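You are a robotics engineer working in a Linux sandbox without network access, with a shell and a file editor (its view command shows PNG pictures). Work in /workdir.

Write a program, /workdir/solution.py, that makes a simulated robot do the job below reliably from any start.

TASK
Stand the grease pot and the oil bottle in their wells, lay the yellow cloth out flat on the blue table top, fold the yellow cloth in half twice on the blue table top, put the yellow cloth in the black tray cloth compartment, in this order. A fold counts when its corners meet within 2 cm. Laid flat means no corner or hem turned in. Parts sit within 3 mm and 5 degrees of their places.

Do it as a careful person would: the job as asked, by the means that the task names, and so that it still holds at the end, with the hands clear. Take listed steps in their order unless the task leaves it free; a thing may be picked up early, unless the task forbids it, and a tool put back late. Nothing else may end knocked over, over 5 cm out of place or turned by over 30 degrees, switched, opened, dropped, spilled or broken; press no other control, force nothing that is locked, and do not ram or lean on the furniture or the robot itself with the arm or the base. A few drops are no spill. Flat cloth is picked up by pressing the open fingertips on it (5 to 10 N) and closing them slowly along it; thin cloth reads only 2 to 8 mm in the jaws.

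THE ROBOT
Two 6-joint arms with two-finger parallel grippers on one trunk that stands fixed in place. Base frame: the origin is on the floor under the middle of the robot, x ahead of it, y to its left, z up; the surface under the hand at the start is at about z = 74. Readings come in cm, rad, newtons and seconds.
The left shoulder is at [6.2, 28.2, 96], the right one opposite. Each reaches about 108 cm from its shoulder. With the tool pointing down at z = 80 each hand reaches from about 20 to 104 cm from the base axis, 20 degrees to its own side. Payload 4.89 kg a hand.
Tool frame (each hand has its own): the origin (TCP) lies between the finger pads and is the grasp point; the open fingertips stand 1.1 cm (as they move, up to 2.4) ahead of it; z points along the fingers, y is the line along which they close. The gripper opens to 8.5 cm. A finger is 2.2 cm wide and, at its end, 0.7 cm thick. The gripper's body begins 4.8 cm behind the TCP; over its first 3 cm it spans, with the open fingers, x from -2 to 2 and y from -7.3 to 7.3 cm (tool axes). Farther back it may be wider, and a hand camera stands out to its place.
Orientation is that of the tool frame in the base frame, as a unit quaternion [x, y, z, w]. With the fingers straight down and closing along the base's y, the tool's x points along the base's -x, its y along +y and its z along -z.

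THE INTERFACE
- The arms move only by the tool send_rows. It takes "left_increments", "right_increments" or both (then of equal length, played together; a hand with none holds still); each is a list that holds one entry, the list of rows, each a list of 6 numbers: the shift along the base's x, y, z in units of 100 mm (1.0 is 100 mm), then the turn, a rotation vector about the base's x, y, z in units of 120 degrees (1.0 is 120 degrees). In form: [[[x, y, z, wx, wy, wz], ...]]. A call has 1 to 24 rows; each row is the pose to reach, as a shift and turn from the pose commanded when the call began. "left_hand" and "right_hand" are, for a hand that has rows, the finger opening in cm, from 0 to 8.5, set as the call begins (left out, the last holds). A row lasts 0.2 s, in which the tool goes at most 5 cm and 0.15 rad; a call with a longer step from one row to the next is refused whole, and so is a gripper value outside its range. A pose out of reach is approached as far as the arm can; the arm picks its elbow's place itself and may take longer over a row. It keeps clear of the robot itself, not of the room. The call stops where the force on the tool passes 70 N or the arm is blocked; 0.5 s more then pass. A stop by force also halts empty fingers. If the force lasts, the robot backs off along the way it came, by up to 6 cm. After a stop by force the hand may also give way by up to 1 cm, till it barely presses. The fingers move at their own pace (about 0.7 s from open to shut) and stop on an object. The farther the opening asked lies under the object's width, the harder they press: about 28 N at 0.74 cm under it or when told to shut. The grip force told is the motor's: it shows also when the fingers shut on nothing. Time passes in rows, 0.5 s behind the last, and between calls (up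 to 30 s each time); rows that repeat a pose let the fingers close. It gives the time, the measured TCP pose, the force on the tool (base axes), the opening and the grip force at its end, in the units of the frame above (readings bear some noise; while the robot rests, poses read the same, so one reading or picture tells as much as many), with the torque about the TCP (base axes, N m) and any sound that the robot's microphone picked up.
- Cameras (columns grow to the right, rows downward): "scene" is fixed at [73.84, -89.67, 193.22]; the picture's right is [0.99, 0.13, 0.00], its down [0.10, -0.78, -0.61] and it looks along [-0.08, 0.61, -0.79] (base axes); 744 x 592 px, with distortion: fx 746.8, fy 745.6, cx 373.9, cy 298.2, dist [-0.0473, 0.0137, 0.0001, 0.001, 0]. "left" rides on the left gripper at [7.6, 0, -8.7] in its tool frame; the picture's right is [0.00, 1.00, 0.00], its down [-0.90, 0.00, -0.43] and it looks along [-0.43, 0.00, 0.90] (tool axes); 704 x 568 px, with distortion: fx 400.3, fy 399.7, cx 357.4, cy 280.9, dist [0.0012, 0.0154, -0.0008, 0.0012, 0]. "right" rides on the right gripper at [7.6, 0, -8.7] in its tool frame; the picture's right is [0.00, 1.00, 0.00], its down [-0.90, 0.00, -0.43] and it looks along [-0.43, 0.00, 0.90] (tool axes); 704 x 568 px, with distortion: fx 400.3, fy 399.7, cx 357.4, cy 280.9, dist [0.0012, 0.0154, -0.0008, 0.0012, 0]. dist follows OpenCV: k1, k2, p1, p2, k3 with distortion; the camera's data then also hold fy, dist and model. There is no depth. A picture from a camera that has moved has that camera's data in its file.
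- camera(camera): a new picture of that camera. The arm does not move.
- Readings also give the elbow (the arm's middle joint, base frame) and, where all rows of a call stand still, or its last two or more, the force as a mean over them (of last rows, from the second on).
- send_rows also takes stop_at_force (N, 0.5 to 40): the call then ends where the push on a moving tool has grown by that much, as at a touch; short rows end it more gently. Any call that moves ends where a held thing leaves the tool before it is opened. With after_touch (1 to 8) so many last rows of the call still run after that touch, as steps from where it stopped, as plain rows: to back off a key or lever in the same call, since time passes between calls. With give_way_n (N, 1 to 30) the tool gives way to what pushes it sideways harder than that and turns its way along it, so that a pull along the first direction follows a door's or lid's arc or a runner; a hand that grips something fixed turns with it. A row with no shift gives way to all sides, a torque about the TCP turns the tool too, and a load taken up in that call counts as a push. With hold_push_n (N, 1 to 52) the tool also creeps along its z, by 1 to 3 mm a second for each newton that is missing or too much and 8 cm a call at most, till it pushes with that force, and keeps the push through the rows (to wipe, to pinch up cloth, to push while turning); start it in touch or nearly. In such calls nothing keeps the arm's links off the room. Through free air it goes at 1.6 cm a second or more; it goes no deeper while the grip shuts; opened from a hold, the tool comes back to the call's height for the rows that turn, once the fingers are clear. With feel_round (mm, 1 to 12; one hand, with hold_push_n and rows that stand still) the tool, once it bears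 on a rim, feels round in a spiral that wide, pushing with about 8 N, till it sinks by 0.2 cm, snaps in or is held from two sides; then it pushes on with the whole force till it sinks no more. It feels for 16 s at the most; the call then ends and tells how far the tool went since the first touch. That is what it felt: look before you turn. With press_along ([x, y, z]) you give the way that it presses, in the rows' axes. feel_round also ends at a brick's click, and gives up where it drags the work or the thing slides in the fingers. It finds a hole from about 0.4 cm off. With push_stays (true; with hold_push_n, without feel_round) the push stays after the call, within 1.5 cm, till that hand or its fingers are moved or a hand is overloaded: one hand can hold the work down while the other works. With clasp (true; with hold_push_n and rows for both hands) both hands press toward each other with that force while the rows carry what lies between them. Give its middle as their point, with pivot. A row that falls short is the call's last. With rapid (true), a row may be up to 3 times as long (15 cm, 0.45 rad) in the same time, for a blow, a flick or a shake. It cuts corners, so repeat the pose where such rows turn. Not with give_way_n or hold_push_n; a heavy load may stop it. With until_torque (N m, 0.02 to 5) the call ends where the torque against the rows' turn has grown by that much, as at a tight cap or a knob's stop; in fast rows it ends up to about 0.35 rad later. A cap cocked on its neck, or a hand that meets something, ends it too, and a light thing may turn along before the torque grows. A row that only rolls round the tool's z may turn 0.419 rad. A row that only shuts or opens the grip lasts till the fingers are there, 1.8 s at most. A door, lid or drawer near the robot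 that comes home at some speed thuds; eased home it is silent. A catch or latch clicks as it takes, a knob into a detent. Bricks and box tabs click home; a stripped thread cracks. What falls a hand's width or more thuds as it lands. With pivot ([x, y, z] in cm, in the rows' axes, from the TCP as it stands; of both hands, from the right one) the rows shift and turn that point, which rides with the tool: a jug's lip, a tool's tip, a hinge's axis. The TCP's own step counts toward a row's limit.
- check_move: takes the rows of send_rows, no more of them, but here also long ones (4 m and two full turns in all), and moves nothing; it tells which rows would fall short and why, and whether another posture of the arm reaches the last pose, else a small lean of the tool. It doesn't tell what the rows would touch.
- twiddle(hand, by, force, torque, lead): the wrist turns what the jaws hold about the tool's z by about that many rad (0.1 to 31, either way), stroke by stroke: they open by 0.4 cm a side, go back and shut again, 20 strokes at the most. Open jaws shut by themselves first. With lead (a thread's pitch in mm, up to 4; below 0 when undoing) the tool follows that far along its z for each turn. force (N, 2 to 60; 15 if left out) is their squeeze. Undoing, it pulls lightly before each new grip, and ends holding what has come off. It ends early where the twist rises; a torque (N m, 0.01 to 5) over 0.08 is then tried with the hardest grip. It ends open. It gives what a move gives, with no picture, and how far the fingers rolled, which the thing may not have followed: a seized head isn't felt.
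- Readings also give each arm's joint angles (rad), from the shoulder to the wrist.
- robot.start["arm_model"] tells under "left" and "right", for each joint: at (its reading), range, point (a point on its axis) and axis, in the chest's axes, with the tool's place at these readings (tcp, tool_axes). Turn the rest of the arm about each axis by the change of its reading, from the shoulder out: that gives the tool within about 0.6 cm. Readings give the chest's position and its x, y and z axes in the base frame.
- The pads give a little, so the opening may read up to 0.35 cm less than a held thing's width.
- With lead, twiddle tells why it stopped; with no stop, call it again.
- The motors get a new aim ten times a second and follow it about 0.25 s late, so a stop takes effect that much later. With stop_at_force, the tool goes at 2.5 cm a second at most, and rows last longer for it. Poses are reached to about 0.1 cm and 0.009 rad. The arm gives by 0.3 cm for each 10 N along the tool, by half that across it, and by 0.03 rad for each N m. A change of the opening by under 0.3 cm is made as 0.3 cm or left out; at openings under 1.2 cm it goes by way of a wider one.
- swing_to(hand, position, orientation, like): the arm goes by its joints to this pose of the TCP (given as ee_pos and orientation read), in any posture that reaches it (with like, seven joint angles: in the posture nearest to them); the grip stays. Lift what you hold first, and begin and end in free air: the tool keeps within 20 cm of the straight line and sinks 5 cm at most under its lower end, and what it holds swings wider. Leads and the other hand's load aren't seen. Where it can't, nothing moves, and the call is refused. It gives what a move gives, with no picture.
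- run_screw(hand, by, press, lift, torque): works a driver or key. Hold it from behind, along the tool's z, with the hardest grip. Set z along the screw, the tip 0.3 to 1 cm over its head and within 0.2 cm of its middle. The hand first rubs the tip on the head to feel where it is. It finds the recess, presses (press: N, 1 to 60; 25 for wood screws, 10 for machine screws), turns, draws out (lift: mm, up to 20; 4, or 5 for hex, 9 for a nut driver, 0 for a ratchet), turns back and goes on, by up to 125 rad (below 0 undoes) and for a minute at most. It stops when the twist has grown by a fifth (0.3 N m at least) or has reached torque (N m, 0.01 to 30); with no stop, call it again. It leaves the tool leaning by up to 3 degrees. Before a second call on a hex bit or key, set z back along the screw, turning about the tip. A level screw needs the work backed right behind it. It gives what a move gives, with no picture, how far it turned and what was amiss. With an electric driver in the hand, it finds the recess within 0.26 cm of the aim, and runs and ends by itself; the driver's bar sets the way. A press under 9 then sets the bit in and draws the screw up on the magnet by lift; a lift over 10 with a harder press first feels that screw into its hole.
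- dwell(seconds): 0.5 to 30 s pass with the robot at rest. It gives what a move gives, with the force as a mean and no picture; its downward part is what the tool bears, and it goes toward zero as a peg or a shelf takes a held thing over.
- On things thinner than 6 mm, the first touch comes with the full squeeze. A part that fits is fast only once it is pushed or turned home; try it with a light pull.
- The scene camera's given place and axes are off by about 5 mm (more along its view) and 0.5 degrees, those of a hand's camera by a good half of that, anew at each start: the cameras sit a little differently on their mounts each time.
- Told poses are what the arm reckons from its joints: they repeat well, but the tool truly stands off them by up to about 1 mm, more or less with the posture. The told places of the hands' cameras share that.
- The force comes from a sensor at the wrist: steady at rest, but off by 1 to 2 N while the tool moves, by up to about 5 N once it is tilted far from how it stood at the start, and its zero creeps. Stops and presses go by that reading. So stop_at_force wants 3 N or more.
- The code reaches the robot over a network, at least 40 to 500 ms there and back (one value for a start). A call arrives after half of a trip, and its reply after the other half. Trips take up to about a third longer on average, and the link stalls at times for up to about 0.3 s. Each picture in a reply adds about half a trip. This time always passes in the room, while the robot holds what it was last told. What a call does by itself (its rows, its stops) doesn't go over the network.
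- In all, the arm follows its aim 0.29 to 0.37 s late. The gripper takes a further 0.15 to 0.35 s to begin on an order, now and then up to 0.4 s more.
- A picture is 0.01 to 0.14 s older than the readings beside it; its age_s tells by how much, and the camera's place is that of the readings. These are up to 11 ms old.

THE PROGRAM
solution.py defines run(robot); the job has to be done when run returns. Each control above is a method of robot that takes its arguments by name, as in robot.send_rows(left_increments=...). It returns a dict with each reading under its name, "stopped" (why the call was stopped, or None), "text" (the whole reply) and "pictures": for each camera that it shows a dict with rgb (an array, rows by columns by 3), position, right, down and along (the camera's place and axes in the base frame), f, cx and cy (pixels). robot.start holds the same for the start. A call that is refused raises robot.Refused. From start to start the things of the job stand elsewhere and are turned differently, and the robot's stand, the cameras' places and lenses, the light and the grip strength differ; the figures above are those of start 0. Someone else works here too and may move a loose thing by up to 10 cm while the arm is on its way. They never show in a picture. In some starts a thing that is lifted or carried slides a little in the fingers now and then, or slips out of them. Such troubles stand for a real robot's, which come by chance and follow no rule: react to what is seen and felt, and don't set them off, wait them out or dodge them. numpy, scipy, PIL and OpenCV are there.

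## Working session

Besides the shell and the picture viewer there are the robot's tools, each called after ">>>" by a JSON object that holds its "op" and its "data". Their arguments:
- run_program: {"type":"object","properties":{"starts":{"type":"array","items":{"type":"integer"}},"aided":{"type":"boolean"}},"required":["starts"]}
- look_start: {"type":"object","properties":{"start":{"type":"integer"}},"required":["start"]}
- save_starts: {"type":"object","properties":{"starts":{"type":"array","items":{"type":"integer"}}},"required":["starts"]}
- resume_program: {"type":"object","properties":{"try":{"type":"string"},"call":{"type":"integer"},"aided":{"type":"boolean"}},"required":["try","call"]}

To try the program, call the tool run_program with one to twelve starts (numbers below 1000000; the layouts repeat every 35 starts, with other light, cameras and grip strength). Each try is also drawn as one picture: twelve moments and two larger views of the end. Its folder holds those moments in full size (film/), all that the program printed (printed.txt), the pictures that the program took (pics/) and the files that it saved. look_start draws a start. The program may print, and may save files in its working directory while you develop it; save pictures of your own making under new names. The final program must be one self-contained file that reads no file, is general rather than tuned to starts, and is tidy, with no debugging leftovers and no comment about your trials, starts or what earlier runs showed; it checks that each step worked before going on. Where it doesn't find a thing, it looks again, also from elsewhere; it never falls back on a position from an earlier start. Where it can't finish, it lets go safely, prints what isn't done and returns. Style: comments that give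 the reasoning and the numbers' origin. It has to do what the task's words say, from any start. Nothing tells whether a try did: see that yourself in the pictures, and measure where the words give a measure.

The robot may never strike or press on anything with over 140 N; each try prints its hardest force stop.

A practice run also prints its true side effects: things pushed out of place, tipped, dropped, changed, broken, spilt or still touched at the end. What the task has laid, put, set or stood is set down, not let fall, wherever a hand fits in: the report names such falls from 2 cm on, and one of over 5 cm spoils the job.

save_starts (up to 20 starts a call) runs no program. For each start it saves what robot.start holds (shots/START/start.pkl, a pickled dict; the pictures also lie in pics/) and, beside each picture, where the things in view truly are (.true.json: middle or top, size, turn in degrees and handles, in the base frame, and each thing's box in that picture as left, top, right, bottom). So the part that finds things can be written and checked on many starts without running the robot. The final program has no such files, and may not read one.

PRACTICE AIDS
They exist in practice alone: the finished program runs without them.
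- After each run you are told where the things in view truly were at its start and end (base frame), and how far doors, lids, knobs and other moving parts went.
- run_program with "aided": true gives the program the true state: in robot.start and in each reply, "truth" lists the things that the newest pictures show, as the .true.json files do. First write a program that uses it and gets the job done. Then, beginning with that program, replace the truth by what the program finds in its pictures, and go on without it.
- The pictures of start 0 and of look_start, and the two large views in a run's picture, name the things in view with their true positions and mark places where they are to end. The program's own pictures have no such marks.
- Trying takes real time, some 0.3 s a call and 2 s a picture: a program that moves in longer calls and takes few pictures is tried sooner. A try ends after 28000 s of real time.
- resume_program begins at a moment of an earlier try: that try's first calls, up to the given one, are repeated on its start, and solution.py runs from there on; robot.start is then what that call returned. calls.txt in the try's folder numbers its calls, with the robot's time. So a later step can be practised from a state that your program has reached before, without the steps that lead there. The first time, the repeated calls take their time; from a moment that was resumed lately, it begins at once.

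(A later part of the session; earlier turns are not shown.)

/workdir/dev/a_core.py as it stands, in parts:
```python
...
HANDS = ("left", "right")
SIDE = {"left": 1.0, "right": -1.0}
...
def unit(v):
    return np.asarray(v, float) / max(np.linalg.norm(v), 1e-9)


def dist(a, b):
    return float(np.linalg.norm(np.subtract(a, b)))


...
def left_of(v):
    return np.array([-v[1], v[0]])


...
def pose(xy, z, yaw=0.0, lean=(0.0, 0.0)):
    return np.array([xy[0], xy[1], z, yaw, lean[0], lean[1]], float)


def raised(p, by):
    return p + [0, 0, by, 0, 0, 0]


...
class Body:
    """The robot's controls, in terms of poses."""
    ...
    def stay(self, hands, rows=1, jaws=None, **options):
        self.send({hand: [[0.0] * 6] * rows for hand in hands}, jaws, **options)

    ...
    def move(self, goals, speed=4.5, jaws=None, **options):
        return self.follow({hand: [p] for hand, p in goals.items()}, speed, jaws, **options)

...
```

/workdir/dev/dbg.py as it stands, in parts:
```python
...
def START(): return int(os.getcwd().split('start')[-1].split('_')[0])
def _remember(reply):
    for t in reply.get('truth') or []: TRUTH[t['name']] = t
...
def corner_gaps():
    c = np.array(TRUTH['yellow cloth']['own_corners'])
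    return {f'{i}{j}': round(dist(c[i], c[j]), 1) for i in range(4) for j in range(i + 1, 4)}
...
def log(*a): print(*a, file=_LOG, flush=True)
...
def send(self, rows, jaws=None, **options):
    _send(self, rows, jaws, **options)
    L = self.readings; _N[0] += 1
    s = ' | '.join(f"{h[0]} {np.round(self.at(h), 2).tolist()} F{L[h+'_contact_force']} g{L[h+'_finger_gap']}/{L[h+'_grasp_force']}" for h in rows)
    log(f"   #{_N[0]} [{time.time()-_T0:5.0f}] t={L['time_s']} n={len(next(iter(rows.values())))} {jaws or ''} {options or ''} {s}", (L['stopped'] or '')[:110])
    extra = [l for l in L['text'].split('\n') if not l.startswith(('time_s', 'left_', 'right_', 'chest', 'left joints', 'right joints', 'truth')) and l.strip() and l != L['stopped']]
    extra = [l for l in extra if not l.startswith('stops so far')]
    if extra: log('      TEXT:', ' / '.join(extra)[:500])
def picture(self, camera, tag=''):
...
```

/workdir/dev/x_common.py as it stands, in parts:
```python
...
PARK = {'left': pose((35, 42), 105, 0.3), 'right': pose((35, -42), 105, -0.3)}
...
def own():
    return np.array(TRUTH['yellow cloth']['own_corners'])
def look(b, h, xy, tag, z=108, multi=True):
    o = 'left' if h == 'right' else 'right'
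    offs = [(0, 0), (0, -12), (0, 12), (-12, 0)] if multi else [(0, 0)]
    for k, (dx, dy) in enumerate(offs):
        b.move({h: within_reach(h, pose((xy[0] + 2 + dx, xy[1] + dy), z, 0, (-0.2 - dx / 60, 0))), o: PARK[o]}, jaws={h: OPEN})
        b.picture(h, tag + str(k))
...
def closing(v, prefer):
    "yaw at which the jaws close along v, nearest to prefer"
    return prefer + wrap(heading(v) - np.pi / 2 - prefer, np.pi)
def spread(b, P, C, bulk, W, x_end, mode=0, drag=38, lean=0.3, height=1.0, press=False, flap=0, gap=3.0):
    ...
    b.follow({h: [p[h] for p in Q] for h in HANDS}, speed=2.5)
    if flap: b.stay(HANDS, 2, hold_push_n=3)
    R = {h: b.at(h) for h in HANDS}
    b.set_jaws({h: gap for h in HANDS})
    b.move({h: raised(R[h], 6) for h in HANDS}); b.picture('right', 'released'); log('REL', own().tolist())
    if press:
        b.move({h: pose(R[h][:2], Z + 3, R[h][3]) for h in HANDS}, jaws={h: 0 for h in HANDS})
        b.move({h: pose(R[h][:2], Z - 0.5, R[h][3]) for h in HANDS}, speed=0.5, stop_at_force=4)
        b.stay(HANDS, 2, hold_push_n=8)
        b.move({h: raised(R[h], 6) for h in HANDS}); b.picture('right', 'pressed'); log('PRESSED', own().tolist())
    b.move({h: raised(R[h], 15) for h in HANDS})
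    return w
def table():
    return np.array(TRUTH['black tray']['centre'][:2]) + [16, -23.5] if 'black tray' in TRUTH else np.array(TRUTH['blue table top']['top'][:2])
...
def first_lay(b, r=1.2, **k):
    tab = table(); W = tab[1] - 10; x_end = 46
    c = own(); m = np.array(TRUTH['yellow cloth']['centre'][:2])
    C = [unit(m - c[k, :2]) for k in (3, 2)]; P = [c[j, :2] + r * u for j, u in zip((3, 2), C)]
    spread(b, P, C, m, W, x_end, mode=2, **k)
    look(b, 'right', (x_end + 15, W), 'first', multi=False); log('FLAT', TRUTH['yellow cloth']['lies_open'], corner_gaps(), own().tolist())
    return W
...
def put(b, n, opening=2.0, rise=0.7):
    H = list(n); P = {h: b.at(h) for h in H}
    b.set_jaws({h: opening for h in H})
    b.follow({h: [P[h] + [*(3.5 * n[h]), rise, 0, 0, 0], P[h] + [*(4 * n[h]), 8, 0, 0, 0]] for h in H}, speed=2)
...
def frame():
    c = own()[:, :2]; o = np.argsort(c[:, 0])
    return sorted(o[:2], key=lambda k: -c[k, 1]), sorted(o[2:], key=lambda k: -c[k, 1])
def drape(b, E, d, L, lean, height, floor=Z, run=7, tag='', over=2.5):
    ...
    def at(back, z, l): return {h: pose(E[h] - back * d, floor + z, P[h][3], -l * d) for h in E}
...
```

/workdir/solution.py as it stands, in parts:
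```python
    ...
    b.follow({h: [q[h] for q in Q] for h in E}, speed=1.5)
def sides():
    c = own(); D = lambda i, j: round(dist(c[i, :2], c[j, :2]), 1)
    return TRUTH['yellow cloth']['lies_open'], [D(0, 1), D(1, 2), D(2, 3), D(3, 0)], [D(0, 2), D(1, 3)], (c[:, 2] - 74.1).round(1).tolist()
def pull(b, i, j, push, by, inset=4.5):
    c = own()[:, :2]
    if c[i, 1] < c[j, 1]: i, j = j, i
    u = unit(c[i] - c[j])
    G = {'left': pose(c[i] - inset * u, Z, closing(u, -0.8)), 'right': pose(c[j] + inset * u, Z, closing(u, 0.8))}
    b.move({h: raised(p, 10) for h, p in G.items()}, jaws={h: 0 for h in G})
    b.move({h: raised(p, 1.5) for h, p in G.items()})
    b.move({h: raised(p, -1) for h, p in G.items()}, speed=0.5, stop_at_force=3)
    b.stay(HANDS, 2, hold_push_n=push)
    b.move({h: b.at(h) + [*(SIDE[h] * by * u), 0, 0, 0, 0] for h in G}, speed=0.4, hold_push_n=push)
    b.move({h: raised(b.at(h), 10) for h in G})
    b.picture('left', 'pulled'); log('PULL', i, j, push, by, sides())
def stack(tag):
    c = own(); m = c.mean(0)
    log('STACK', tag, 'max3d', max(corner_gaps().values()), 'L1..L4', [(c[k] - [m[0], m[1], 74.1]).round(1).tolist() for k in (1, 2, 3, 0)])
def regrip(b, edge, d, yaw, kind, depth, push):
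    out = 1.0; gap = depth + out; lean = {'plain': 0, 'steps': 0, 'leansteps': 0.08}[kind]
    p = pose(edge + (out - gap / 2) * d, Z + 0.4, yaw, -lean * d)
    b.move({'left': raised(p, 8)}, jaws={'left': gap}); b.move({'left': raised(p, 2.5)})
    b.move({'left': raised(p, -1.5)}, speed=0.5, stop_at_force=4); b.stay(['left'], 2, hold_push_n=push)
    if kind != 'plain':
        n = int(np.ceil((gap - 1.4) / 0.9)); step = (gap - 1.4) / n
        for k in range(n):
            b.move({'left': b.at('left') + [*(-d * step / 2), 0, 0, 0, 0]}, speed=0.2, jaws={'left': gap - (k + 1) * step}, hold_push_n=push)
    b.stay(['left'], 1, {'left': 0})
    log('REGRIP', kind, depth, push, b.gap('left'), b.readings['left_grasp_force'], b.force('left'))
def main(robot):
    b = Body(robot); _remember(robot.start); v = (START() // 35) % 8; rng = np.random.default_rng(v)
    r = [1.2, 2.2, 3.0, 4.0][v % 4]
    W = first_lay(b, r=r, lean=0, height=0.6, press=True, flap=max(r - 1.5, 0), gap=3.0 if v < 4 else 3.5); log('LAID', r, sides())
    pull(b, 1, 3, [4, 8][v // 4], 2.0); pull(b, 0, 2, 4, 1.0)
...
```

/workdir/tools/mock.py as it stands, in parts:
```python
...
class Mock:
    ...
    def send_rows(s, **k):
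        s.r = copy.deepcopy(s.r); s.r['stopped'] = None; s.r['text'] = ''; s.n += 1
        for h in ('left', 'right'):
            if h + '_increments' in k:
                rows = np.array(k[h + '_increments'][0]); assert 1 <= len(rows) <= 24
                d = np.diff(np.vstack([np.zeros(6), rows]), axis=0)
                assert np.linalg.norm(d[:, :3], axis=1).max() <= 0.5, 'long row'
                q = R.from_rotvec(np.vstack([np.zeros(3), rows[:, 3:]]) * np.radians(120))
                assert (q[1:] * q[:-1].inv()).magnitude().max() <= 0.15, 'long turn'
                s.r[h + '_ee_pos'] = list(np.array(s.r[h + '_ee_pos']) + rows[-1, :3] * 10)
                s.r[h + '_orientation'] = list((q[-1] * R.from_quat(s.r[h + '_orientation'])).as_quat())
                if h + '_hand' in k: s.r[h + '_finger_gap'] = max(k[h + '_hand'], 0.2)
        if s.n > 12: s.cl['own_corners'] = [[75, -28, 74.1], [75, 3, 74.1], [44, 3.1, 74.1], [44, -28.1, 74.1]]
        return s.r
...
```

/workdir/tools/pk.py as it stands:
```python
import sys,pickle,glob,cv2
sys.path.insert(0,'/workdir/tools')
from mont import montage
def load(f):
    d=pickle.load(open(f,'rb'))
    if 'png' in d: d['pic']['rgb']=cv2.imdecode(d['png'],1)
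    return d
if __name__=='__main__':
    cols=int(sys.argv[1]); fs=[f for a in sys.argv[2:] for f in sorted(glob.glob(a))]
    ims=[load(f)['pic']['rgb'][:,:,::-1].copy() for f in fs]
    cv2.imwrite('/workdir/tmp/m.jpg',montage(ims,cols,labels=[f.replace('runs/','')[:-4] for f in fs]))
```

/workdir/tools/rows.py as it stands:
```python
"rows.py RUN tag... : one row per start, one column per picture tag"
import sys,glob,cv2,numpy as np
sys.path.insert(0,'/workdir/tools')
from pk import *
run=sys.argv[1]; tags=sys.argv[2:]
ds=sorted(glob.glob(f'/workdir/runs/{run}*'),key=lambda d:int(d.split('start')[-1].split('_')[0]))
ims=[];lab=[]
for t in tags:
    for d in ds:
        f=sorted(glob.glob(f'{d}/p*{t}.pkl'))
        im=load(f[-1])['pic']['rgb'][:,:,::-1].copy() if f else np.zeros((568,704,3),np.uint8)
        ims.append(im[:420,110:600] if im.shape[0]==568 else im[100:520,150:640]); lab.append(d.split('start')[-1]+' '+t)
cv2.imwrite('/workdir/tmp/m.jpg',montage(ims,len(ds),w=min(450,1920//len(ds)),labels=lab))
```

```bash
cd /workdir; python3 - <<'E'
s=open('dev/x_common.py').read()
s=s.replace("        b.stay(HANDS, 2, hold_push_n=8)\n","")
s+='''
def sides():
    c = own(); D = lambda i, j: round(dist(c[i, :2], c[j, :2]), 1)
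    return TRUTH['yellow cloth']['lies_open'], [D(0, 1), D(1, 2), D(2, 3), D(3, 0)], [D(0, 2), D(1, 3)], (c[:, 2] - 74.1).round(1).tolist()
def stack(tag, order):
    c = own(); m = c.mean(0); xy = max(dist(p[:2], q[:2]) for p in c for q in c)
    log('STACK', tag, '3d', max(corner_gaps().values()), 'xy', round(xy, 1), [(c[k] - [m[0], m[1], 74.1]).round(1).tolist() for k in order])
def short(gap): return 5.7 - np.sqrt(5.7**2 - max(gap / 2 - 0.5, 0)**2)
def gather(b, G, gap, push=6, step=1.0, anchor=None, top=1.5):
    "anchor: hand -> direction of the finger that stays"
    H = list(G)
    b.move({h: raised(p, 8) for h, p in G.items()}, jaws={h: gap for h in G})
    b.move({h: raised(p, top - short(gap)) for h, p in G.items()})
    b.move({h: raised(p, -1 - short(gap)) for h, p in G.items()}, speed=0.5, stop_at_force=4)
    b.stay(H, 2, hold_push_n=push)
    if step:
        n = int(np.ceil((gap - 1.5) / step)); s = (gap - 1.5) / n
        for k in range(n):
            g = gap - (k + 1) * s
            rows = {h: [[*(anchor[h] * s / 20 * t if anchor else (0, 0)), 0, 0, 0, 0] for t in (0.5, 1)] for h in H}
            b.send({h: [list(map(float, r)) for r in R] for h, R in rows.items()}, {h: g for h in H}, hold_push_n=push)
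    b.stay(H, 1, {h: 0 for h in H})
    log('GATHER', gap, push, step, [(b.gap(h), b.readings[h + '_grasp_force']) for h in H])
    weak = [h for h in H if b.readings[h + '_grasp_force'] < 12]
    if weak:
        b.stay(weak, 1, {h: 0 for h in weak}); log('AGAIN', [(b.gap(h), b.readings[h + '_grasp_force']) for h in H])
def nudge(b, h, at, by, yaw):
    p = pose(at, Z, yaw)
    b.move({h: raised(p, 6)}, jaws={h: 0}); b.move({h: raised(p, 1.8)})
    b.move({h: raised(p, -1)}, speed=0.4, stop_at_force=3)
    b.move({h: b.at(h) + [*by, 0, 0, 0, 0]}, speed=0.4)
    b.move({h: raised(b.at(h), 8)})
'''
open('dev/x_common.py','w').write(s)
E
cat > dev/e10.py <<'E'
def main(robot):
    b = Body(robot); _remember(robot.start); v = (START() // 35) % 12
    W = first_lay(b, r=1.2, lean=0, height=0.6, press=True); log('LAID', sides())
    if TRUTH['yellow cloth']['lies_open'] < 0.9: return
    gap, side = 3.5, 4.5
    N, F = frame(); c = own()[:, :2]
    M = [(c[a] + c[f]) / 2 for a, f in zip(N, F)]; e = unit(M[0] - M[1]); n = -left_of(e)
    G = {h: pose(m - SIDE[h] * side * e, Z, closing(n, -SIDE[h] * 1.57)) for h, m in zip(HANDS, M)}
    log('BEFORE', own().tolist())
    gather(b, G, gap, 6, [0, 0.7][v // 6])
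    drape(b, {h: G[h][:2] + 7 * n for h in HANDS}, n, 15.7 - gap / 2, 0.7, 1.5)
    put(b, {h: n for h in HANDS}, 1.4)
    look(b, 'right', (58, W), 'fold1', z=98, multi=False)
    def offs(): c = own(); return [(c[a] - c[f]).round(1).tolist() for a, f in zip(N, F)], [round(c[a, 2] - 74.1, 1) for a in N]
    log('FOLD1 top-bottom', offs())
    if v % 2:
        c = own()[:, :2]
        for h, a, f in zip(HANDS, N, F):
            by = c[f] - c[a]; o = 'left' if h == 'right' else 'right'
            if np.linalg.norm(by) > 0.3:
                b.move({o: PARK[o]}); nudge(b, h, c[a] + 3.5 * n - SIDE[h] * 3.5 * e, by, 0)
                b.move({h: raised(b.at(h), 12)}); b.picture(h, 'nudged'); log('NUDGED', h, offs(), 'bottom moved', (own()[f, :2] - c[f]).round(1))
    c = own()[:, :2]; A = (c[N[0]] + c[F[0]]) / 2; B = (c[N[1]] + c[F[1]]) / 2
    d = unit(A - B); f = -left_of(d)
    gap, push, step = [(8, 6, 0), (8, 6, 1.3), (8, 9, 1.3)][v % 3]; off = 7.5
    b.move({'right': PARK['right']})
    G = {'left': pose((A + B) / 2 + off * f, Z, closing(d, 0))}
    gather(b, G, gap, push, step); b.picture('left', 'pinched2')
    E = G['left'][:2] + 7 * d; depth = gap / 2; order = (N[0], F[0], F[1], N[1])
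    drape(b, {'left': E}, d, 15.7 - depth, 0.6, 1.6)
    put(b, {'left': d}, 1.8)
    look(b, 'left', E - 6 * d, 'packet', z=98, multi=False); stack('fold2', order)
    edge = E + (depth - 0.3) * d; depth = [3.0, 4.0][v // 2 % 2]; out = 1.2
    gather(b, {'left': pose(edge + (out - depth) / 2 * d, Z, G['left'][3])}, depth + out, 6, 0.7, {'left': -d}, top=2.5); b.picture('left', 'regrip')
    comp = table() + [-12.8, 23.5]; L = 15.7 - depth / 2 - 0.5
    drape(b, {'left': comp + (L - 7.8) * d}, d, L, 0.6, 2.0, floor=Z + 0.4, run=4, over=5)
    put(b, {'left': d * 0.7}, 2.0, 2.0)
    look(b, 'left', comp, 'end', z=98, multi=False); stack('end', order)
E
cat dev/a_core.py dev/dbg.py dev/x_common.py dev/e10.py > solution.py; for s in 8 43 78 393; do python3 tools/mock.py $s 2>&1 | tail -3; done
```

```text
mock ok
mock ok
mock ok
mock ok
```

```bash
cd /workdir; sed -i "s/if s.n > 12: s.cl\['own_corners'\]/if s.n > 12: s.cl['lies_open'] = 1; s.cl['own_corners']/" tools/mock.py; for s in 8 43 78 393; do python3 tools/mock.py $s 2>&1 | tail -3; grep -c STACK tmp/mock_start$s/log.txt; done
```

```text
mock ok
2
mock ok
2
mock ok
2
mock ok
2
```

>>> {"op": "run_program", "data": {"starts": [8,43,78,113,148,183,218,253,288,323,358,393], "aided": true}}

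```text
start 8: the program ran to its end; ended at 133 s after 68 calls; force stops 0; side effects: none; picture: runs/014_start8/film.png
truly, at the start (base frame, cm): grease pot middle [80.8, 28.7, 76.7], turned -154.0 degrees; oil bottle middle [78.1, 16.1, 78.2], turned 113.0 degrees; yellow cloth middle [65.0, -6.3, 76.1], its own corners [[70.3, -15.7, 75.8], [66.1, -4.8, 74.1], [67.4, 5.9, 74.5], [52.6, -9.9, 74.1]], 25% lying open; blue table top top [64.8, -1.3, 74.0], turned 90.0 degrees; black tray cloth compartment top [52.0, 22.2, 74.4], turned 90.0 degrees; brown carton right bottom flap middle [38.3, 75.0, 74.5], turned to -0.0 degrees (shut 90.0, open 0.0); brown carton back bottom flap middle [37.9, 78.0, 75.1], turned to 0.0 degrees (shut 90.0, open 0.0); red tape gun middle [50.2, 54.4, 76.9], turned 10.0 degrees; brown carton back wall middle [46.8, 78.0, 75.1], turned to 178.0 degrees (shut 90.0, open 0.0); brown carton back top flap middle [55.7, 78.0, 75.1], turned to 0.0 degrees (shut 90.0, open 0.0); order label middle [69.3, 72.0, 81.5], turned -90.0 degrees; brown carton front bottom flap middle [37.9, 94.0, 74.2], turned to 0.0 degrees (shut 90.0, open 0.0); brown carton left bottom flap middle [38.3, 97.0, 74.8], turned to 0.0 degrees (shut 90.0, open 0.0); copper choke middle [66.5, -48.5, 75.8], turned -90.0 degrees; copper choke middle [59.5, -48.5, 75.8], turned -90.0 degrees; thumb nut middle [74.0, -48.5, 76.3], turned -90.0 degrees
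truly, at the end (base frame, cm): grease pot middle [80.8, 28.7, 76.7], turned -154.0 degrees; oil bottle middle [78.1, 16.1, 78.2], turned 113.0 degrees; yellow cloth middle [53.1, 17.8, 76.2], its own corners [[56.2, 4.3, 74.1], [57.5, 5.6, 74.1], [46.3, 14.9, 75.5], [46.0, 15.4, 74.9]], 26% lying open; blue table top top [64.8, -1.3, 74.0], turned 90.0 degrees; black tray cloth compartment top [52.0, 22.2, 74.4], turned 90.0 degrees; black tray middle [48.8, 22.2, 75.5], turned -90.0 degrees; red tape gun middle [50.2, 54.4, 76.9], turned 10.0 degrees; copper choke middle [59.5, -48.5, 75.8], turned -90.0 degrees; brush clip middle [59.5, -54.7, 75.5], turned -90.0 degrees; motor bearing middle [59.5, -61.0, 75.3], turned -90.0 degrees
truly, parts that move: brown carton right bottom flap turns from 90 (shut) to 0 (open) degrees: -0 at the start, -0 to -0 on the way, -0 at the end; brown carton back bottom flap turns from 90 (shut) to 0 (open) degrees: 0 at the start, 0 to 0 on the way, 0 at the end; brown carton back wall turns from 90 (shut) to 0 (open) degrees: 178 at the start, 178 to 178 on the way, 178 at the end; brown carton back top flap turns from 90 (shut) to 0 (open) degrees: 0 at the start, 0 to 0 on the way, 0 at the end; brown carton front bottom flap turns from 90 (shut) to 0 (open) degrees: 0 at the start, 0 to 0 on the way, 0 at the end; brown carton left bottom flap turns from 90 (shut) to 0 (open) degrees: 0 at the start, 0 to 0 on the way, 0 at the end

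start 43: the program ran to its end; ended at 157 s after 89 calls; force stops 0; side effects: none; picture: runs/014_start43/film.png
truly, at the start (base frame, cm): grease pot middle [80.8, 28.7, 76.7], turned -154.0 degrees; oil bottle middle [78.1, 16.1, 78.2], turned 113.0 degrees; yellow cloth middle [65.0, -6.3, 76.1], its own corners [[70.3, -15.7, 75.8], [66.1, -4.8, 74.1], [67.4, 5.9, 74.5], [52.6, -9.9, 74.1]], 25% lying open; blue table top top [64.8, -1.3, 74.0], turned 90.0 degrees; black tray cloth compartment top [52.0, 22.2, 74.4], turned 90.0 degrees; black tray middle [48.8, 22.2, 75.5], turned -90.0 degrees; red tape gun middle [50.2, 54.4, 76.9], turned 10.0 degrees
truly, at the end (base frame, cm): grease pot middle [80.8, 28.7, 76.7], turned -154.0 degrees; oil bottle middle [78.1, 16.1, 78.2], turned 113.0 degrees; yellow cloth middle [52.0, 21.5, 75.2], its own corners [[44.8, 13.4, 74.5], [44.7, 14.4, 74.8], [46.2, 16.4, 75.0], [45.1, 14.1, 75.0]], 25% lying open; blue table top top [64.8, -1.3, 74.0], turned 90.0 degrees; black tray cloth compartment top [52.0, 22.2, 74.4], turned 90.0 degrees; black tray middle [48.8, 22.2, 75.5], turned -90.0 degrees; copper choke middle [59.5, -48.5, 75.8], turned -90.0 degrees; red tape gun middle [50.2, 54.4, 76.9], turned 10.0 degrees; motor bearing middle [59.5, -61.0, 75.3], turned -90.0 degrees

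start 78: the program ran to its end; ended at 138 s after 76 calls; force stops 0; side effects: none; picture: runs/014_start78/film.png
truly, at the start (base frame, cm): grease pot middle [80.8, 28.7, 76.7], turned -154.0 degrees; oil bottle middle [78.1, 16.1, 78.2], turned 113.0 degrees; yellow cloth middle [65.0, -6.2, 76.1], its own corners [[70.4, -15.7, 75.8], [66.1, -4.8, 74.1], [67.4, 5.9, 74.5], [52.6, -9.9, 74.1]], 25% lying open; blue table top top [64.8, -1.3, 74.0], turned 90.0 degrees; black tray cloth compartment top [52.0, 22.2, 74.4], turned 90.0 degrees; black tray middle [48.8, 22.2, 75.5], turned -90.0 degrees; red tape gun middle [50.2, 54.4, 76.9], turned 10.0 degrees
truly, at the end (base frame, cm): grease pot middle [80.8, 28.7, 76.7], turned -154.0 degrees; oil bottle middle [78.1, 16.1, 78.2], turned 113.0 degrees; yellow cloth middle [52.6, 22.1, 75.3], its own corners [[46.9, 13.8, 74.5], [45.4, 15.1, 74.8], [45.7, 15.5, 74.5], [46.5, 15.9, 75.4]], 25% lying open; blue table top top [64.8, -1.3, 74.0], turned 90.0 degrees; black tray cloth compartment top [52.0, 22.2, 74.4], turned 90.0 degrees; black tray middle [48.8, 22.2, 75.5], turned -90.0 degrees; copper choke middle [59.5, -48.5, 75.8], turned -90.0 degrees; red tape gun middle [50.2, 54.4, 76.9], turned 10.0 degrees; brush clip middle [59.5, -54.7, 75.5], turned -90.0 degrees; motor bearing middle [59.5, -61.0, 75.3], turned -90.0 degrees

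start 113: the program ran to its end; ended at 182 s after 88 calls; force stops 0; side effects: none; picture: runs/014_start113/film.png
truly, at the start (base frame, cm): grease pot middle [80.8, 28.7, 76.7], turned -154.0 degrees; oil bottle middle [78.1, 16.1, 78.2], turned 113.0 degrees; yellow cloth middle [65.0, -6.3, 76.1], its own corners [[70.3, -15.7, 75.8], [66.1, -4.8, 74.1], [67.4, 5.9, 74.5], [52.6, -9.9, 74.1]], 25% lying open; blue table top top [64.8, -1.3, 74.0], turned 90.0 degrees; black tray cloth compartment top [52.0, 22.2, 74.4], turned 90.0 degrees; red tape gun middle [50.2, 54.4, 76.9], turned 10.0 degrees; black tray middle [48.8, 22.2, 75.5], turned -90.0 degrees; order label middle [69.3, 72.0, 81.5], turned -90.0 degrees; copper choke middle [59.5, -48.5, 75.8], turned -90.0 degrees
truly, at the end (base frame, cm): grease pot middle [80.8, 28.7, 76.7], turned -154.0 degrees; oil bottle middle [78.1, 16.1, 78.2], turned 113.0 degrees; yellow cloth middle [51.7, 22.3, 75.1], its own corners [[44.3, 14.2, 75.0], [45.4, 14.3, 74.9], [44.0, 14.6, 74.5], [44.6, 16.5, 74.9]], 25% lying open; blue table top top [64.8, -1.3, 74.0], turned 90.0 degrees; black tray cloth compartment top [52.0, 22.2, 74.4], turned 90.0 degrees; black tray middle [48.8, 22.2, 75.5], turned -90.0 degrees; copper choke middle [59.5, -48.5, 75.8], turned -90.0 degrees; red tape gun middle [50.2, 54.4, 76.9], turned 10.0 degrees; brush clip middle [59.5, -54.7, 75.5], turned -90.0 degrees; motor bearing middle [59.5, -61.0, 75.3], turned -90.0 degrees
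truly, parts that move: brown carton right top flap turns from 90 (shut) to 0 (open) degrees: -0 at the start, -0 to -0 on the way, -0 at the end

start 148: the program ran to its end; ended at 147 s after 77 calls; force stops 0; side effects: none; picture: runs/014_start148/film.png
truly, at the start (base frame, cm): grease pot middle [80.8, 28.7, 76.7], turned -154.0 degrees; oil bottle middle [78.1, 16.1, 78.2], turned 113.0 degrees; yellow cloth middle [65.0, -6.3, 76.1], its own corners [[70.3, -15.7, 75.8], [66.1, -4.8, 74.1], [67.4, 5.9, 74.5], [52.6, -9.9, 74.1]], 25% lying open; blue table top top [64.8, -1.3, 74.0], turned 90.0 degrees; black tray cloth compartment top [52.0, 22.2, 74.4], turned 90.0 degrees; black tray middle [48.8, 22.2, 75.5], turned -90.0 degrees; red tape gun middle [50.2, 54.4, 76.9], turned 10.0 degrees
truly, at the end (base frame, cm): grease pot middle [80.8, 28.7, 76.7], turned -154.0 degrees; oil bottle middle [78.1, 16.1, 78.2], turned 113.0 degrees; yellow cloth middle [51.6, 21.5, 75.9], its own corners [[45.1, 13.3, 74.5], [45.2, 13.8, 74.5], [45.2, 14.4, 74.5], [45.7, 15.1, 75.3]], 23% lying open; blue table top top [64.8, -1.3, 74.0], turned 90.0 degrees; black tray cloth compartment top [52.1, 22.2, 74.4], turned 90.0 degrees; black tray middle [48.8, 22.2, 75.5], turned -90.0 degrees; red tape gun middle [50.2, 54.4, 76.9], turned 10.0 degrees; copper choke middle [59.5, -48.5, 75.8], turned -90.0 degrees; brush clip middle [59.5, -54.7, 75.5], turned -90.0 degrees; motor bearing middle [59.5, -61.0, 75.3], turned -90.0 degrees

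start 183: the program ran to its end; ended at 175 s after 89 calls; force stops 0; side effects: none; picture: runs/014_start183/film.png
truly, at the start (base frame, cm): grease pot middle [80.8, 28.7, 76.7], turned -154.0 degrees; oil bottle middle [78.1, 16.1, 78.2], turned 113.0 degrees; yellow cloth middle [65.0, -6.3, 76.1], its own corners [[70.3, -15.7, 75.8], [66.1, -4.8, 74.1], [67.4, 5.9, 74.5], [52.6, -9.9, 74.1]], 25% lying open; blue table top top [64.8, -1.3, 74.0], turned 90.0 degrees; black tray cloth compartment top [52.0, 22.2, 74.4], turned 90.0 degrees; black tray middle [48.8, 22.2, 75.5], turned -90.0 degrees; red tape gun middle [50.2, 54.4, 76.9], turned 10.0 degrees; copper choke middle [59.5, -48.5, 75.8], turned -90.0 degrees
truly, at the end (base frame, cm): grease pot middle [80.8, 28.7, 76.7], turned -154.0 degrees; oil bottle middle [78.1, 16.1, 78.2], turned 113.0 degrees; yellow cloth middle [51.8, 21.5, 75.0], its own corners [[44.2, 13.6, 74.8], [44.0, 14.3, 74.7], [44.0, 13.9, 74.5], [44.8, 15.6, 75.0]], 25% lying open; blue table top top [64.8, -1.3, 74.0], turned 90.0 degrees; black tray cloth compartment top [52.0, 22.2, 74.4], turned 90.0 degrees; black tray middle [48.8, 22.2, 75.5], turned -90.0 degrees; copper choke middle [59.5, -48.5, 75.8], turned -90.0 degrees; red tape gun middle [50.2, 54.4, 76.9], turned 10.0 degrees; brush clip middle [59.5, -54.7, 75.5], turned -90.0 degrees; motor bearing middle [59.5, -61.0, 75.3], turned -90.0 degrees

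start 218: the program ran to its end; ended at 146 s after 73 calls; force stops 0; side effects: none; picture: runs/014_start218/film.png
truly, at the start (base frame, cm): grease pot middle [80.8, 28.7, 76.7], turned -154.0 degrees; oil bottle middle [78.1, 16.1, 78.2], turned 113.0 degrees; yellow cloth middle [65.0, -6.3, 76.1], its own corners [[70.3, -15.7, 75.8], [66.1, -4.8, 74.1], [67.4, 5.9, 74.5], [52.6, -9.9, 74.1]], 25% lying open; blue table top top [64.8, -1.3, 74.0], turned 90.0 degrees; black tray cloth compartment top [52.0, 22.2, 74.4], turned 90.0 degrees; red tape gun middle [50.2, 54.4, 76.9], turned 10.0 degrees; copper choke middle [66.5, -48.5, 75.8], turned -90.0 degrees; copper choke middle [59.5, -48.5, 75.8], turned -90.0 degrees; thumb nut middle [74.0, -48.5, 76.3], turned -90.0 degrees; order label middle [69.3, 72.0, 81.5], turned -90.0 degrees; black tray middle [48.8, 22.2, 75.5], turned -90.0 degrees; motor brush middle [66.5, -54.7, 75.7], turned -90.0 degrees; thumb nut middle [74.0, -54.5, 76.3], turned -90.0 degrees; brush clip middle [59.5, -54.7, 75.5], turned -90.0 degrees; label feeder middle [71.9, 72.0, 77.7], turned -90.0 degrees
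truly, at the end (base frame, cm): grease pot middle [80.8, 28.7, 76.7], turned -154.0 degrees; oil bottle middle [78.1, 16.1, 78.2], turned 113.0 degrees; yellow cloth middle [52.3, 22.1, 75.3], its own corners [[44.4, 14.6, 74.5], [44.8, 14.8, 74.5], [45.8, 15.3, 74.5], [44.7, 16.3, 75.5]], 23% lying open; blue table top top [64.8, -1.3, 74.0], turned 90.0 degrees; black tray cloth compartment top [52.0, 22.2, 74.4], turned 90.0 degrees; black tray middle [48.8, 22.2, 75.5], turned -90.0 degrees; red tape gun middle [50.2, 54.4, 76.9], turned 10.0 degrees; copper choke middle [59.5, -48.5, 75.8], turned -90.0 degrees; brush clip middle [59.5, -54.7, 75.5], turned -90.0 degrees; motor bearing middle [59.5, -61.0, 75.3], turned -90.0 degrees

start 253: the program ran to its end; ended at 183 s after 94 calls; force stops 0; side effects: none; picture: runs/014_start253/film.png
truly, at the start (base frame, cm): grease pot middle [80.8, 28.7, 76.7], turned -154.0 degrees; oil bottle middle [78.1, 16.1, 78.2], turned 113.0 degrees; yellow cloth middle [65.0, -6.3, 76.1], its own corners [[70.3, -15.7, 75.8], [66.1, -4.8, 74.1], [67.4, 5.9, 74.5], [52.6, -9.9, 74.1]], 25% lying open; blue table top top [64.8, -1.3, 74.0], turned 90.0 degrees; black tray cloth compartment top [52.0, 22.2, 74.4], turned 90.0 degrees; red tape gun middle [50.2, 54.4, 76.9], turned 10.0 degrees; black tray middle [48.8, 22.2, 75.5], turned -90.0 degrees; order label middle [69.3, 72.0, 81.5], turned -90.0 degrees; label feeder middle [71.9, 72.0, 77.7], turned -90.0 degrees; copper choke middle [59.5, -48.5, 75.8], turned -90.0 degrees
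truly, at the end (base frame, cm): grease pot middle [80.8, 28.7, 76.7], turned -154.0 degrees; oil bottle middle [78.1, 16.1, 78.2], turned 113.0 degrees; yellow cloth middle [52.5, 22.5, 75.2], its own corners [[45.8, 14.0, 74.7], [45.3, 15.1, 74.8], [45.8, 14.6, 74.5], [45.9, 16.0, 75.0]], 24% lying open; blue table top top [64.8, -1.3, 74.0], turned 90.0 degrees; black tray cloth compartment top [52.0, 22.2, 74.4], turned 90.0 degrees; black tray middle [48.8, 22.2, 75.5], turned -90.0 degrees; copper choke middle [59.5, -48.5, 75.8], turned -90.0 degrees; red tape gun middle [50.2, 54.4, 76.9], turned 10.0 degrees; brush clip middle [59.5, -54.7, 75.5], turned -90.0 degrees; motor bearing middle [59.5, -61.0, 75.3], turned -90.0 degrees

start 288: the program ran to its end; ended at 151 s after 76 calls; force stops 0; side effects: none; picture: runs/014_start288/film.png
truly, at the start (base frame, cm): grease pot middle [80.8, 28.7, 76.7], turned -154.0 degrees; oil bottle middle [78.1, 16.1, 78.2], turned 113.0 degrees; yellow cloth middle [65.0, -6.2, 76.1], its own corners [[70.4, -15.7, 75.8], [66.1, -4.8, 74.1], [67.4, 5.9, 74.5], [52.6, -9.9, 74.1]], 25% lying open; blue table top top [64.8, -1.3, 74.0], turned 90.0 degrees; black tray cloth compartment top [52.0, 22.2, 74.4], turned 90.0 degrees; black tray middle [48.8, 22.2, 75.5], turned -90.0 degrees; red tape gun middle [50.2, 54.4, 76.9], turned 10.0 degrees
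truly, at the end (base frame, cm): grease pot middle [80.8, 28.7, 76.7], turned -154.0 degrees; oil bottle middle [78.1, 16.1, 78.2], turned 113.0 degrees; yellow cloth middle [53.7, 18.3, 75.8], its own corners [[54.2, 4.5, 74.1], [63.2, 7.7, 74.1], [45.8, 13.3, 74.7], [45.9, 15.4, 74.7]], 34% lying open; blue table top top [64.8, -1.3, 74.0], turned 90.0 degrees; black tray cloth compartment top [52.0, 22.2, 74.4], turned 90.0 degrees; black tray middle [48.8, 22.2, 75.5], turned -90.0 degrees; red tape gun middle [50.2, 54.4, 76.9], turned 10.0 degrees; copper choke middle [59.5, -48.5, 75.8], turned -90.0 degrees; brush clip middle [59.5, -54.7, 75.5], turned -90.0 degrees; motor bearing middle [59.5, -61.0, 75.3], turned -90.0 degrees
truly, parts that move: brown carton right wall turns from 90 (shut) to 0 (open) degrees: 2 at the start, 2 to 2 on the way, 2 at the end

start 323: the program ran to its end; ended at 187 s after 88 calls; force stops 0; side effects: none; picture: runs/014_start323/film.png
truly, at the start (base frame, cm): grease pot middle [80.8, 28.7, 76.7], turned -154.0 degrees; oil bottle middle [78.1, 16.1, 78.2], turned 113.0 degrees; yellow cloth middle [65.0, -6.2, 76.1], its own corners [[70.4, -15.7, 75.8], [66.1, -4.8, 74.1], [67.4, 5.9, 74.5], [52.6, -9.9, 74.1]], 25% lying open; blue table top top [64.8, -1.3, 74.0], turned 90.0 degrees; black tray cloth compartment top [52.0, 22.2, 74.4], turned 90.0 degrees; black tray middle [48.8, 22.2, 75.5], turned -90.0 degrees; red tape gun middle [50.2, 54.4, 76.9], turned 10.0 degrees; copper choke middle [66.5, -48.5, 75.8], turned -90.0 degrees; copper choke middle [59.5, -48.5, 75.8], turned -90.0 degrees; thumb nut middle [74.0, -48.5, 76.3], turned -90.0 degrees
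truly, at the end (base frame, cm): grease pot middle [80.8, 28.7, 76.7], turned -154.0 degrees; oil bottle middle [78.1, 16.1, 78.2], turned 113.0 degrees; yellow cloth middle [53.9, 17.2, 76.0], its own corners [[60.2, 3.4, 75.6], [59.0, 5.6, 74.1], [43.8, 14.6, 74.7], [43.3, 15.5, 74.5]], 33% lying open; blue table top top [64.8, -1.3, 74.0], turned 90.0 degrees; black tray cloth compartment top [52.0, 22.2, 74.4], turned 90.0 degrees; black tray middle [48.8, 22.2, 75.5], turned -90.0 degrees; copper choke middle [59.5, -48.5, 75.8], turned -90.0 degrees; red tape gun middle [50.2, 54.4, 76.9], turned 10.0 degrees; brush clip middle [59.5, -54.7, 75.5], turned -90.0 degrees; motor bearing middle [59.5, -61.0, 75.3], turned -90.0 degrees

start 358: the program ran to its end; ended at 173 s after 81 calls; force stops 0; side effects: none; picture: runs/014_start358/film.png
truly, at the start (base frame, cm): grease pot middle [80.8, 28.7, 76.7], turned -154.0 degrees; oil bottle middle [78.1, 16.1, 78.2], turned 113.0 degrees; yellow cloth middle [65.0, -6.2, 76.1], its own corners [[70.4, -15.7, 75.8], [66.1, -4.8, 74.1], [67.4, 5.9, 74.5], [52.6, -9.9, 74.1]], 25% lying open; blue table top top [64.8, -1.3, 74.0], turned 90.0 degrees; black tray cloth compartment top [52.0, 22.2, 74.4], turned 90.0 degrees; black tray middle [48.8, 22.2, 75.5], turned -90.0 degrees; red tape gun middle [50.2, 54.4, 76.9], turned 10.0 degrees
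truly, at the end (base frame, cm): grease pot middle [80.8, 28.7, 76.7], turned -154.0 degrees; oil bottle middle [78.1, 16.1, 78.2], turned 113.0 degrees; yellow cloth middle [52.3, 22.3, 75.0], its own corners [[45.4, 13.9, 75.0], [45.6, 14.3, 74.8], [45.3, 13.9, 74.6], [45.0, 16.2, 74.8]], 25% lying open; blue table top top [64.8, -1.3, 74.0], turned 90.0 degrees; black tray cloth compartment top [52.0, 22.2, 74.4], turned 90.0 degrees; black tray middle [48.8, 22.2, 75.5], turned -90.0 degrees; red tape gun middle [50.2, 54.4, 76.9], turned 10.0 degrees; copper choke middle [59.5, -48.5, 75.8], turned -90.0 degrees; brush clip middle [59.5, -54.7, 75.5], turned -90.0 degrees; motor bearing middle [59.5, -61.0, 75.3], turned -90.0 degrees

start 393: the program ran to its end; ended at 196 s after 96 calls; force stops 0; side effects: none; picture: runs/014_start393/film.png
truly, at the start (base frame, cm): grease pot middle [80.8, 28.7, 76.7], turned -154.0 degrees; oil bottle middle [78.1, 16.1, 78.2], turned 113.0 degrees; yellow cloth middle [65.0, -6.3, 76.1], its own corners [[70.3, -15.7, 75.8], [66.1, -4.8, 74.1], [67.4, 5.9, 74.5], [52.6, -9.9, 74.1]], 25% lying open; blue table top top [64.8, -1.3, 74.0], turned 90.0 degrees; black tray cloth compartment top [52.0, 22.2, 74.4], turned 90.0 degrees; red tape gun middle [50.2, 54.4, 76.9], turned 10.0 degrees; black tray middle [48.8, 22.2, 75.5], turned -90.0 degrees; order label middle [69.3, 72.0, 81.5], turned -90.0 degrees; copper choke middle [59.5, -48.5, 75.8], turned -90.0 degrees
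truly, at the end (base frame, cm): grease pot middle [80.8, 28.7, 76.7], turned -154.0 degrees; oil bottle middle [78.1, 16.1, 78.2], turned 113.0 degrees; yellow cloth middle [51.7, 22.4, 75.8], its own corners [[45.2, 14.1, 74.5], [45.0, 15.9, 74.5], [44.9, 16.5, 74.5], [45.8, 16.3, 75.0]], 23% lying open; blue table top top [64.8, -1.3, 74.0], turned 90.0 degrees; black tray cloth compartment top [52.1, 22.2, 74.4], turned 90.0 degrees; black tray middle [48.8, 22.2, 75.5], turned -90.0 degrees; red tape gun middle [50.2, 54.4, 76.9], turned 10.0 degrees; copper choke middle [59.5, -48.5, 75.8], turned -90.0 degrees; brush clip middle [59.5, -54.7, 75.5], turned -90.0 degrees; motor bearing middle [59.5, -61.0, 75.3], turned -90.0 degrees
```

```bash
cd /workdir; for s in 8 43 78 113 148 183 218 253 288 323 358 393; do echo == $s; grep -hE "^(LAID|FOLD1|NUDGED|GATHER|AGAIN|STACK)" runs/014_start$s/log.txt | sed 's/np.float64//g' | cut -c1-200; done; python3 tools/rows.py 014 right_fold10 left_pinched2 left_packet0 left_regrip left_end0
```

```text
== 8
LAID (0.98, [30.8, 31.1, 30.7, 31.4], [44.8, 42.9], [0.1, 1.2, 0.3, 0.0])
GATHER 3.5 6 0 [(0.24, 12.4), (0.19, 43.1)]
FOLD1 top-bottom ([[-0.1, 0.7, 0.5], [0.0, 0.9, 0.2]], [(0.5), (0.2)])
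GATHER 8 6 0 [(0.65, 12.8)]
STACK fold2 3d 3.3 xy 3.3 [[-0.8, 1.2, 0.0], [0.1, 0.8, 0.2], [0.4, -1.9, 0.0], [0.4, -0.0, 0.4]]
GATHER 4.2 6 0.7 [(0.79, 36.6)]
STACK end 3d 15.1 xy 15.1 [[-5.2, 4.9, 1.4], [6.0, -4.4, 0.0], [4.7, -5.7, 0.0], [-5.5, 5.4, 0.8]]
== 43
LAID (0.98, [30.9, 31.0, 30.7, 31.5], [44.9, 42.9], [0.0, 1.2, 0.2, 0.0])
GATHER 3.5 6 0 [(0.2, 24.2), (0.2, 23.9)]
FOLD1 top-bottom ([[0.2, 1.1, 0.3], [-0.2, 1.3, 0.1]], [(0.3), (0.1)])
NUDGED left ([[0.2, 0.7, 0.4], [-0.2, 1.3, 0.1]], [(0.4), (0.1)]) bottom moved [-0.2 -0.1]
NUDGED right ([[-0.2, 0.3, 0.4], [0.0, 0.9, 0.2]], [(0.4), (0.2)]) bottom moved [ 0.1 -0.9]
GATHER 8 6 1.3 [(1.08, 22.7)]
STACK fold2 3d 3.6 xy 3.6 [[-0.8, 1.8, 0.1], [0.3, 0.4, 0.1], [0.3, -1.6, 0.0], [0.1, -0.6, 0.2]]
GATHER 4.2 6 0.7 [(0.68, 17.8)]
STACK end 3d 3.3 xy 3.3 [[1.0, 1.8, 0.9], [-0.5, -0.2, 0.7], [-0.4, -1.2, 0.4], [-0.1, -0.5, 0.9]]
== 78
LAID (0.98, [30.9, 31.0, 30.7, 31.3], [44.9, 42.7], [0.0, 1.1, 0.2, 0.0])
GATHER 3.5 6 0 [(0.19, 38.0), (0.19, 37.8)]
FOLD1 top-bottom ([[0.0, 0.7, 0.3], [-0.1, 1.1, 0.1]], [(0.3), (0.1)])
GATHER 8 9 1.3 [(0.84, 37.5)]
STACK fold2 3d 3.6 xy 3.6 [[-1.0, 1.3, 0.1], [-0.3, 0.7, 0.4], [0.6, -1.9, 0.0], [0.7, -0.2, 0.4]]
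GATHER 5.2 6 0.7 [(0.67, 10.5)]
AGAIN [(0.67, 10.4)]
STACK end 3d 2.3 xy 2.1 [[-0.4, 0.4, 0.4], [-0.7, 0.0, 0.7], [0.8, -1.3, 0.4], [0.4, 0.8, 1.3]]
== 113
LAID (0.98, [30.9, 31.1, 30.1, 30.7], [44.9, 41.9], [0.1, 1.1, 0.2, 0.0])
GATHER 3.5 6 0 [(0.18, 22.8), (0.41, 4.8)]
AGAIN [(0.18, 22.9), (0.41, 4.7)]
FOLD1 top-bottom ([[0.0, 0.6, 0.4], [-0.1, 1.1, 0.0]], [(0.4), (0.0)])
NUDGED left ([[0.0, 0.6, 0.4], [-0.1, 1.1, 0.0]], [(0.4), (0.0)]) bottom moved [-0.1 -0.2]
NUDGED right ([[-0.4, 0.2, 0.4], [-0.1, 1.2, 0.0]], [(0.4), (0.0)]) bottom moved [ 0.1 -0.8]
GATHER 8 6 0 [(0.37, 23.0)]
STACK fold2 3d 1.7 xy 1.7 [[-0.5, 0.6, 0.0], [0.3, 0.0, 0.2], [0.3, -0.9, 0.1], [-0.0, 0.2, 0.1]]
GATHER 5.2 6 0.7 [(0.41, 6.9)]
AGAIN [(0.41, 5.9)]
STACK end 3d 2.3 xy 2.3 [[-0.6, -0.3, 0.4], [0.8, -0.6, 0.8], [-0.3, -0.7, 0.9], [0.0, 1.6, 0.8]]
== 148
LAID (0.98, [31.1, 31.2, 30.2, 30.8], [45.1, 42.0], [0.0, 1.2, 0.3, 0.0])
GATHER 3.5 6 0 [(0.25, 5.9), (0.2, 24.0)]
AGAIN [(0.25, 6.4), (0.2, 23.4)]
FOLD1 top-bottom ([[-0.3, 0.6, 0.6], [-0.2, 1.0, 0.0]], [(0.6), (0.0)])
GATHER 8 6 1.3 [(0.8, 9.1)]
AGAIN [(0.8, 9.3)]
STACK fold2 3d 2.2 xy 2.2 [[-0.6, 0.7, 0.0], [0.3, 0.3, 0.2], [0.4, -1.3, 0.0], [-0.0, 0.4, 0.2]]
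GATHER 4.2 6 0.7 [(0.6, 8.4)]
AGAIN [(0.6, 8.8)]
STACK end 3d 2.1 xy 1.9 [[-0.1, 0.2, 0.4], [-0.1, -0.3, 0.4], [-0.2, -0.8, 0.4], [0.4, 0.9, 1.2]]
== 183
LAID (0.98, [30.9, 31.1, 30.3, 30.5], [45.0, 41.8], [0.1, 1.2, 0.4, 0.0])
GATHER 3.5 6 0 [(0.19, 32.0), (0.19, 31.4)]
FOLD1 top-bottom ([[-0.3, 0.8, 0.7], [-0.2, 1.0, 0.0]], [(0.7), (0.0)])
NUDGED left ([[-0.1, 0.7, 0.7], [-0.2, 1.0, 0.0]], [(0.7), (0.0)]) bottom moved [-0.1 -0.1]
NUDGED right ([[-0.4, 0.3, 0.7], [-0.2, 1.0, 0.0]], [(0.7), (0.0)]) bottom moved [ 0.1 -0.8]
GATHER 8 9 1.3 [(0.68, 22.5)]
STACK fold2 3d 2.3 xy 2.3 [[-0.8, 0.8, 0.1], [-0.1, 0.3, 0.2], [0.5, -1.1, 0.0], [0.4, 0.0, 0.4]]
GATHER 4.2 6 0.7 [(0.27, 31.5)]
STACK end 3d 2.1 xy 2.1 [[-0.2, -0.4, 0.4], [-0.2, -0.0, 0.6], [-0.0, -0.8, 0.7], [0.5, 1.2, 0.9]]
== 218
LAID (0.98, [30.8, 31.2, 30.7, 31.5], [44.9, 42.9], [0.0, 1.1, 0.2, 0.0])
GATHER 3.5 6 0.7 [(0.19, 13.3), (0.19, 43.7)]
FOLD1 top-bottom ([[-0.1, 0.7, 0.4], [-0.1, 1.1, 0.1]], [(0.4), (0.1)])
GATHER 8 6 0 [(0.32, 43.7)]
STACK fold2 3d 3.0 xy 3.0 [[-0.5, 1.1, 0.1], [0.1, 0.6, 0.2], [0.1, -1.8, 0.0], [0.2, 0.0, 0.5]]
GATHER 5.2 6 0.7 [(0.35, 14.5)]
STACK end 3d 2.0 xy 1.7 [[0.9, 0.1, 0.4], [-0.1, -0.4, 0.4], [-0.5, -0.7, 0.4], [-0.2, 1.1, 1.4]]
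== 253
LAID (0.98, [30.9, 31.0, 30.3, 30.8], [44.9, 42.1], [0.0, 1.2, 0.2, 0.0])
GATHER 3.5 6 0.7 [(0.21, 38.6), (0.21, 37.4)]
FOLD1 top-bottom ([[-0.2, 0.7, 0.3], [-0.1, 1.0, 0.0]], [(0.3), (0.0)])
NUDGED left ([[-0.1, 0.5, 0.4], [-0.1, 1.0, 0.0]], [(0.4), (0.0)]) bottom moved [ 0.  -0.1]
NUDGED right ([[-0.2, 0.5, 0.3], [-0.1, 1.0, 0.0]], [(0.3), (0.0)]) bottom moved [ 0.1 -0.4]
GATHER 8 6 1.3 [(0.73, 35.0)]
STACK fold2 3d 3.1 xy 3.1 [[-1.1, 1.2, 0.1], [-0.4, 0.9, 0.5], [0.5, -1.5, 0.0], [0.9, -0.6, 0.3]]
GATHER 5.2 6 0.7 [(0.32, 39.3)]
STACK end 3d 2.0 xy 2.0 [[0.1, -0.3, 0.4], [-0.4, 0.2, 0.7], [0.1, -0.9, 0.6], [0.2, 1.1, 0.9]]
== 288
LAID (0.98, [30.9, 31.1, 30.4, 30.6], [44.9, 42.1], [0.0, 1.2, 0.2, 0.0])
GATHER 3.5 6 0.7 [(0.2, 24.0), (0.2, 23.6)]
FOLD1 top-bottom ([[-0.1, 0.6, 0.5], [-0.1, 0.9, 0.0]], [(0.5), (0.0)])
GATHER 8 9 1.3 [(0.32, 23.8)]
STACK fold2 3d 2.7 xy 2.7 [[-0.5, 0.9, 0.1], [0.1, 0.6, 0.2], [0.1, -1.7, 0.0], [0.1, 0.1, 0.5]]
GATHER 4.2 6 0.7 [(0.88, 24.1)]
STACK end 3d 18.9 xy 18.9 [[-6.5, 3.1, 0.6], [10.9, -2.5, 0.0], [1.9, -5.7, 0.0], [-6.4, 5.2, 0.6]]
== 323
LAID (0.98, [30.9, 31.1, 30.0, 30.7], [44.7, 41.9], [0.1, 1.2, 0.2, 0.0])
GATHER 3.5 6 0.7 [(0.2, 43.1), (0.2, 42.3)]
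FOLD1 top-bottom ([[-0.1, 0.5, 0.5], [0.3, 1.4, 0.2]], [(0.5), (0.2)])
NUDGED left ([[-0.1, 0.4, 0.4], [0.3, 1.4, 0.2]], [(0.4), (0.2)]) bottom moved [ 0.  -0.1]
NUDGED right ([[-0.2, 0.2, 0.5], [0.4, 1.2, 0.2]], [(0.5), (0.2)]) bottom moved [-0.2 -1. ]
GATHER 8 6 0 [(0.92, 42.8)]
STACK fold2 3d 4.3 xy 4.3 [[-1.9, 1.5, 0.5], [1.6, -0.5, 0.0], [1.4, -1.2, 0.0], [-1.0, 0.3, 0.0]]
GATHER 4.2 6 0.7 [(0.44, 4.9)]
AGAIN [(0.44, 5.0)]
STACK end 3d 20.8 xy 20.8 [[-7.8, 4.8, 0.6], [7.4, -4.2, 0.0], [8.6, -6.4, 1.5], [-8.3, 5.7, 0.4]]
== 358
LAID (0.98, [31.0, 31.2, 30.8, 31.4], [45.0, 42.9], [0.0, 1.2, 0.2, 0.0])
GATHER 3.5 6 0.7 [(0.24, 3.3), (0.24, 5.3)]
AGAIN [(0.24, 3.7), (0.24, 4.6)]
FOLD1 top-bottom ([[-0.3, 0.6, 0.5], [-0.1, 0.8, 0.0]], [(0.5), (0.0)])
GATHER 8 6 1.3 [(0.68, 18.3)]
STACK fold2 3d 2.4 xy 2.4 [[-0.6, 0.8, 0.0], [0.3, 0.4, 0.2], [0.5, -1.3, 0.0], [-0.0, 0.1, 0.1]]
GATHER 5.2 6 0.7 [(0.76, 6.7)]
AGAIN [(0.76, 6.1)]
STACK end 3d 2.3 xy 2.3 [[-0.0, -0.7, 0.5], [0.3, -0.3, 0.7], [0.1, -0.7, 0.9], [-0.3, 1.6, 0.7]]
== 393
LAID (0.98, [30.9, 31.2, 30.1, 30.6], [45.0, 41.8], [0.1, 1.1, 0.3, 0.0])
GATHER 3.5 6 0.7 [(0.2, 44.2), (0.49, 6.2)]
AGAIN [(0.2, 44.0), (0.49, 5.9)]
FOLD1 top-bottom ([[-0.1, 1.2, 0.5], [-0.2, 1.7, 0.0]], [(0.5), (0.0)])
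NUDGED left ([[-0.1, 0.9, 0.4], [-0.2, 1.7, 0.0]], [(0.4), (0.0)]) bottom moved [-0.1 -0.2]
NUDGED right ([[-0.4, 0.5, 0.5], [-0.1, 1.5, 0.0]], [(0.5), (0.0)]) bottom moved [ 0.2 -1. ]
GATHER 8 9 1.3 [(0.32, 39.1)]
STACK fold2 3d 2.5 xy 2.5 [[-1.0, 1.0, 0.0], [-0.1, 0.6, 0.2], [0.1, -1.3, 0.0], [1.0, -0.2, 0.4]]
GATHER 5.2 6 0.7 [(0.43, 8.0)]
AGAIN [(0.43, 8.2)]
STACK end 3d 2.4 xy 2.4 [[-0.3, 0.8, 0.4], [-0.2, 0.2, 0.4], [-0.0, -1.6, 0.4], [0.6, 0.6, 0.9]]
```

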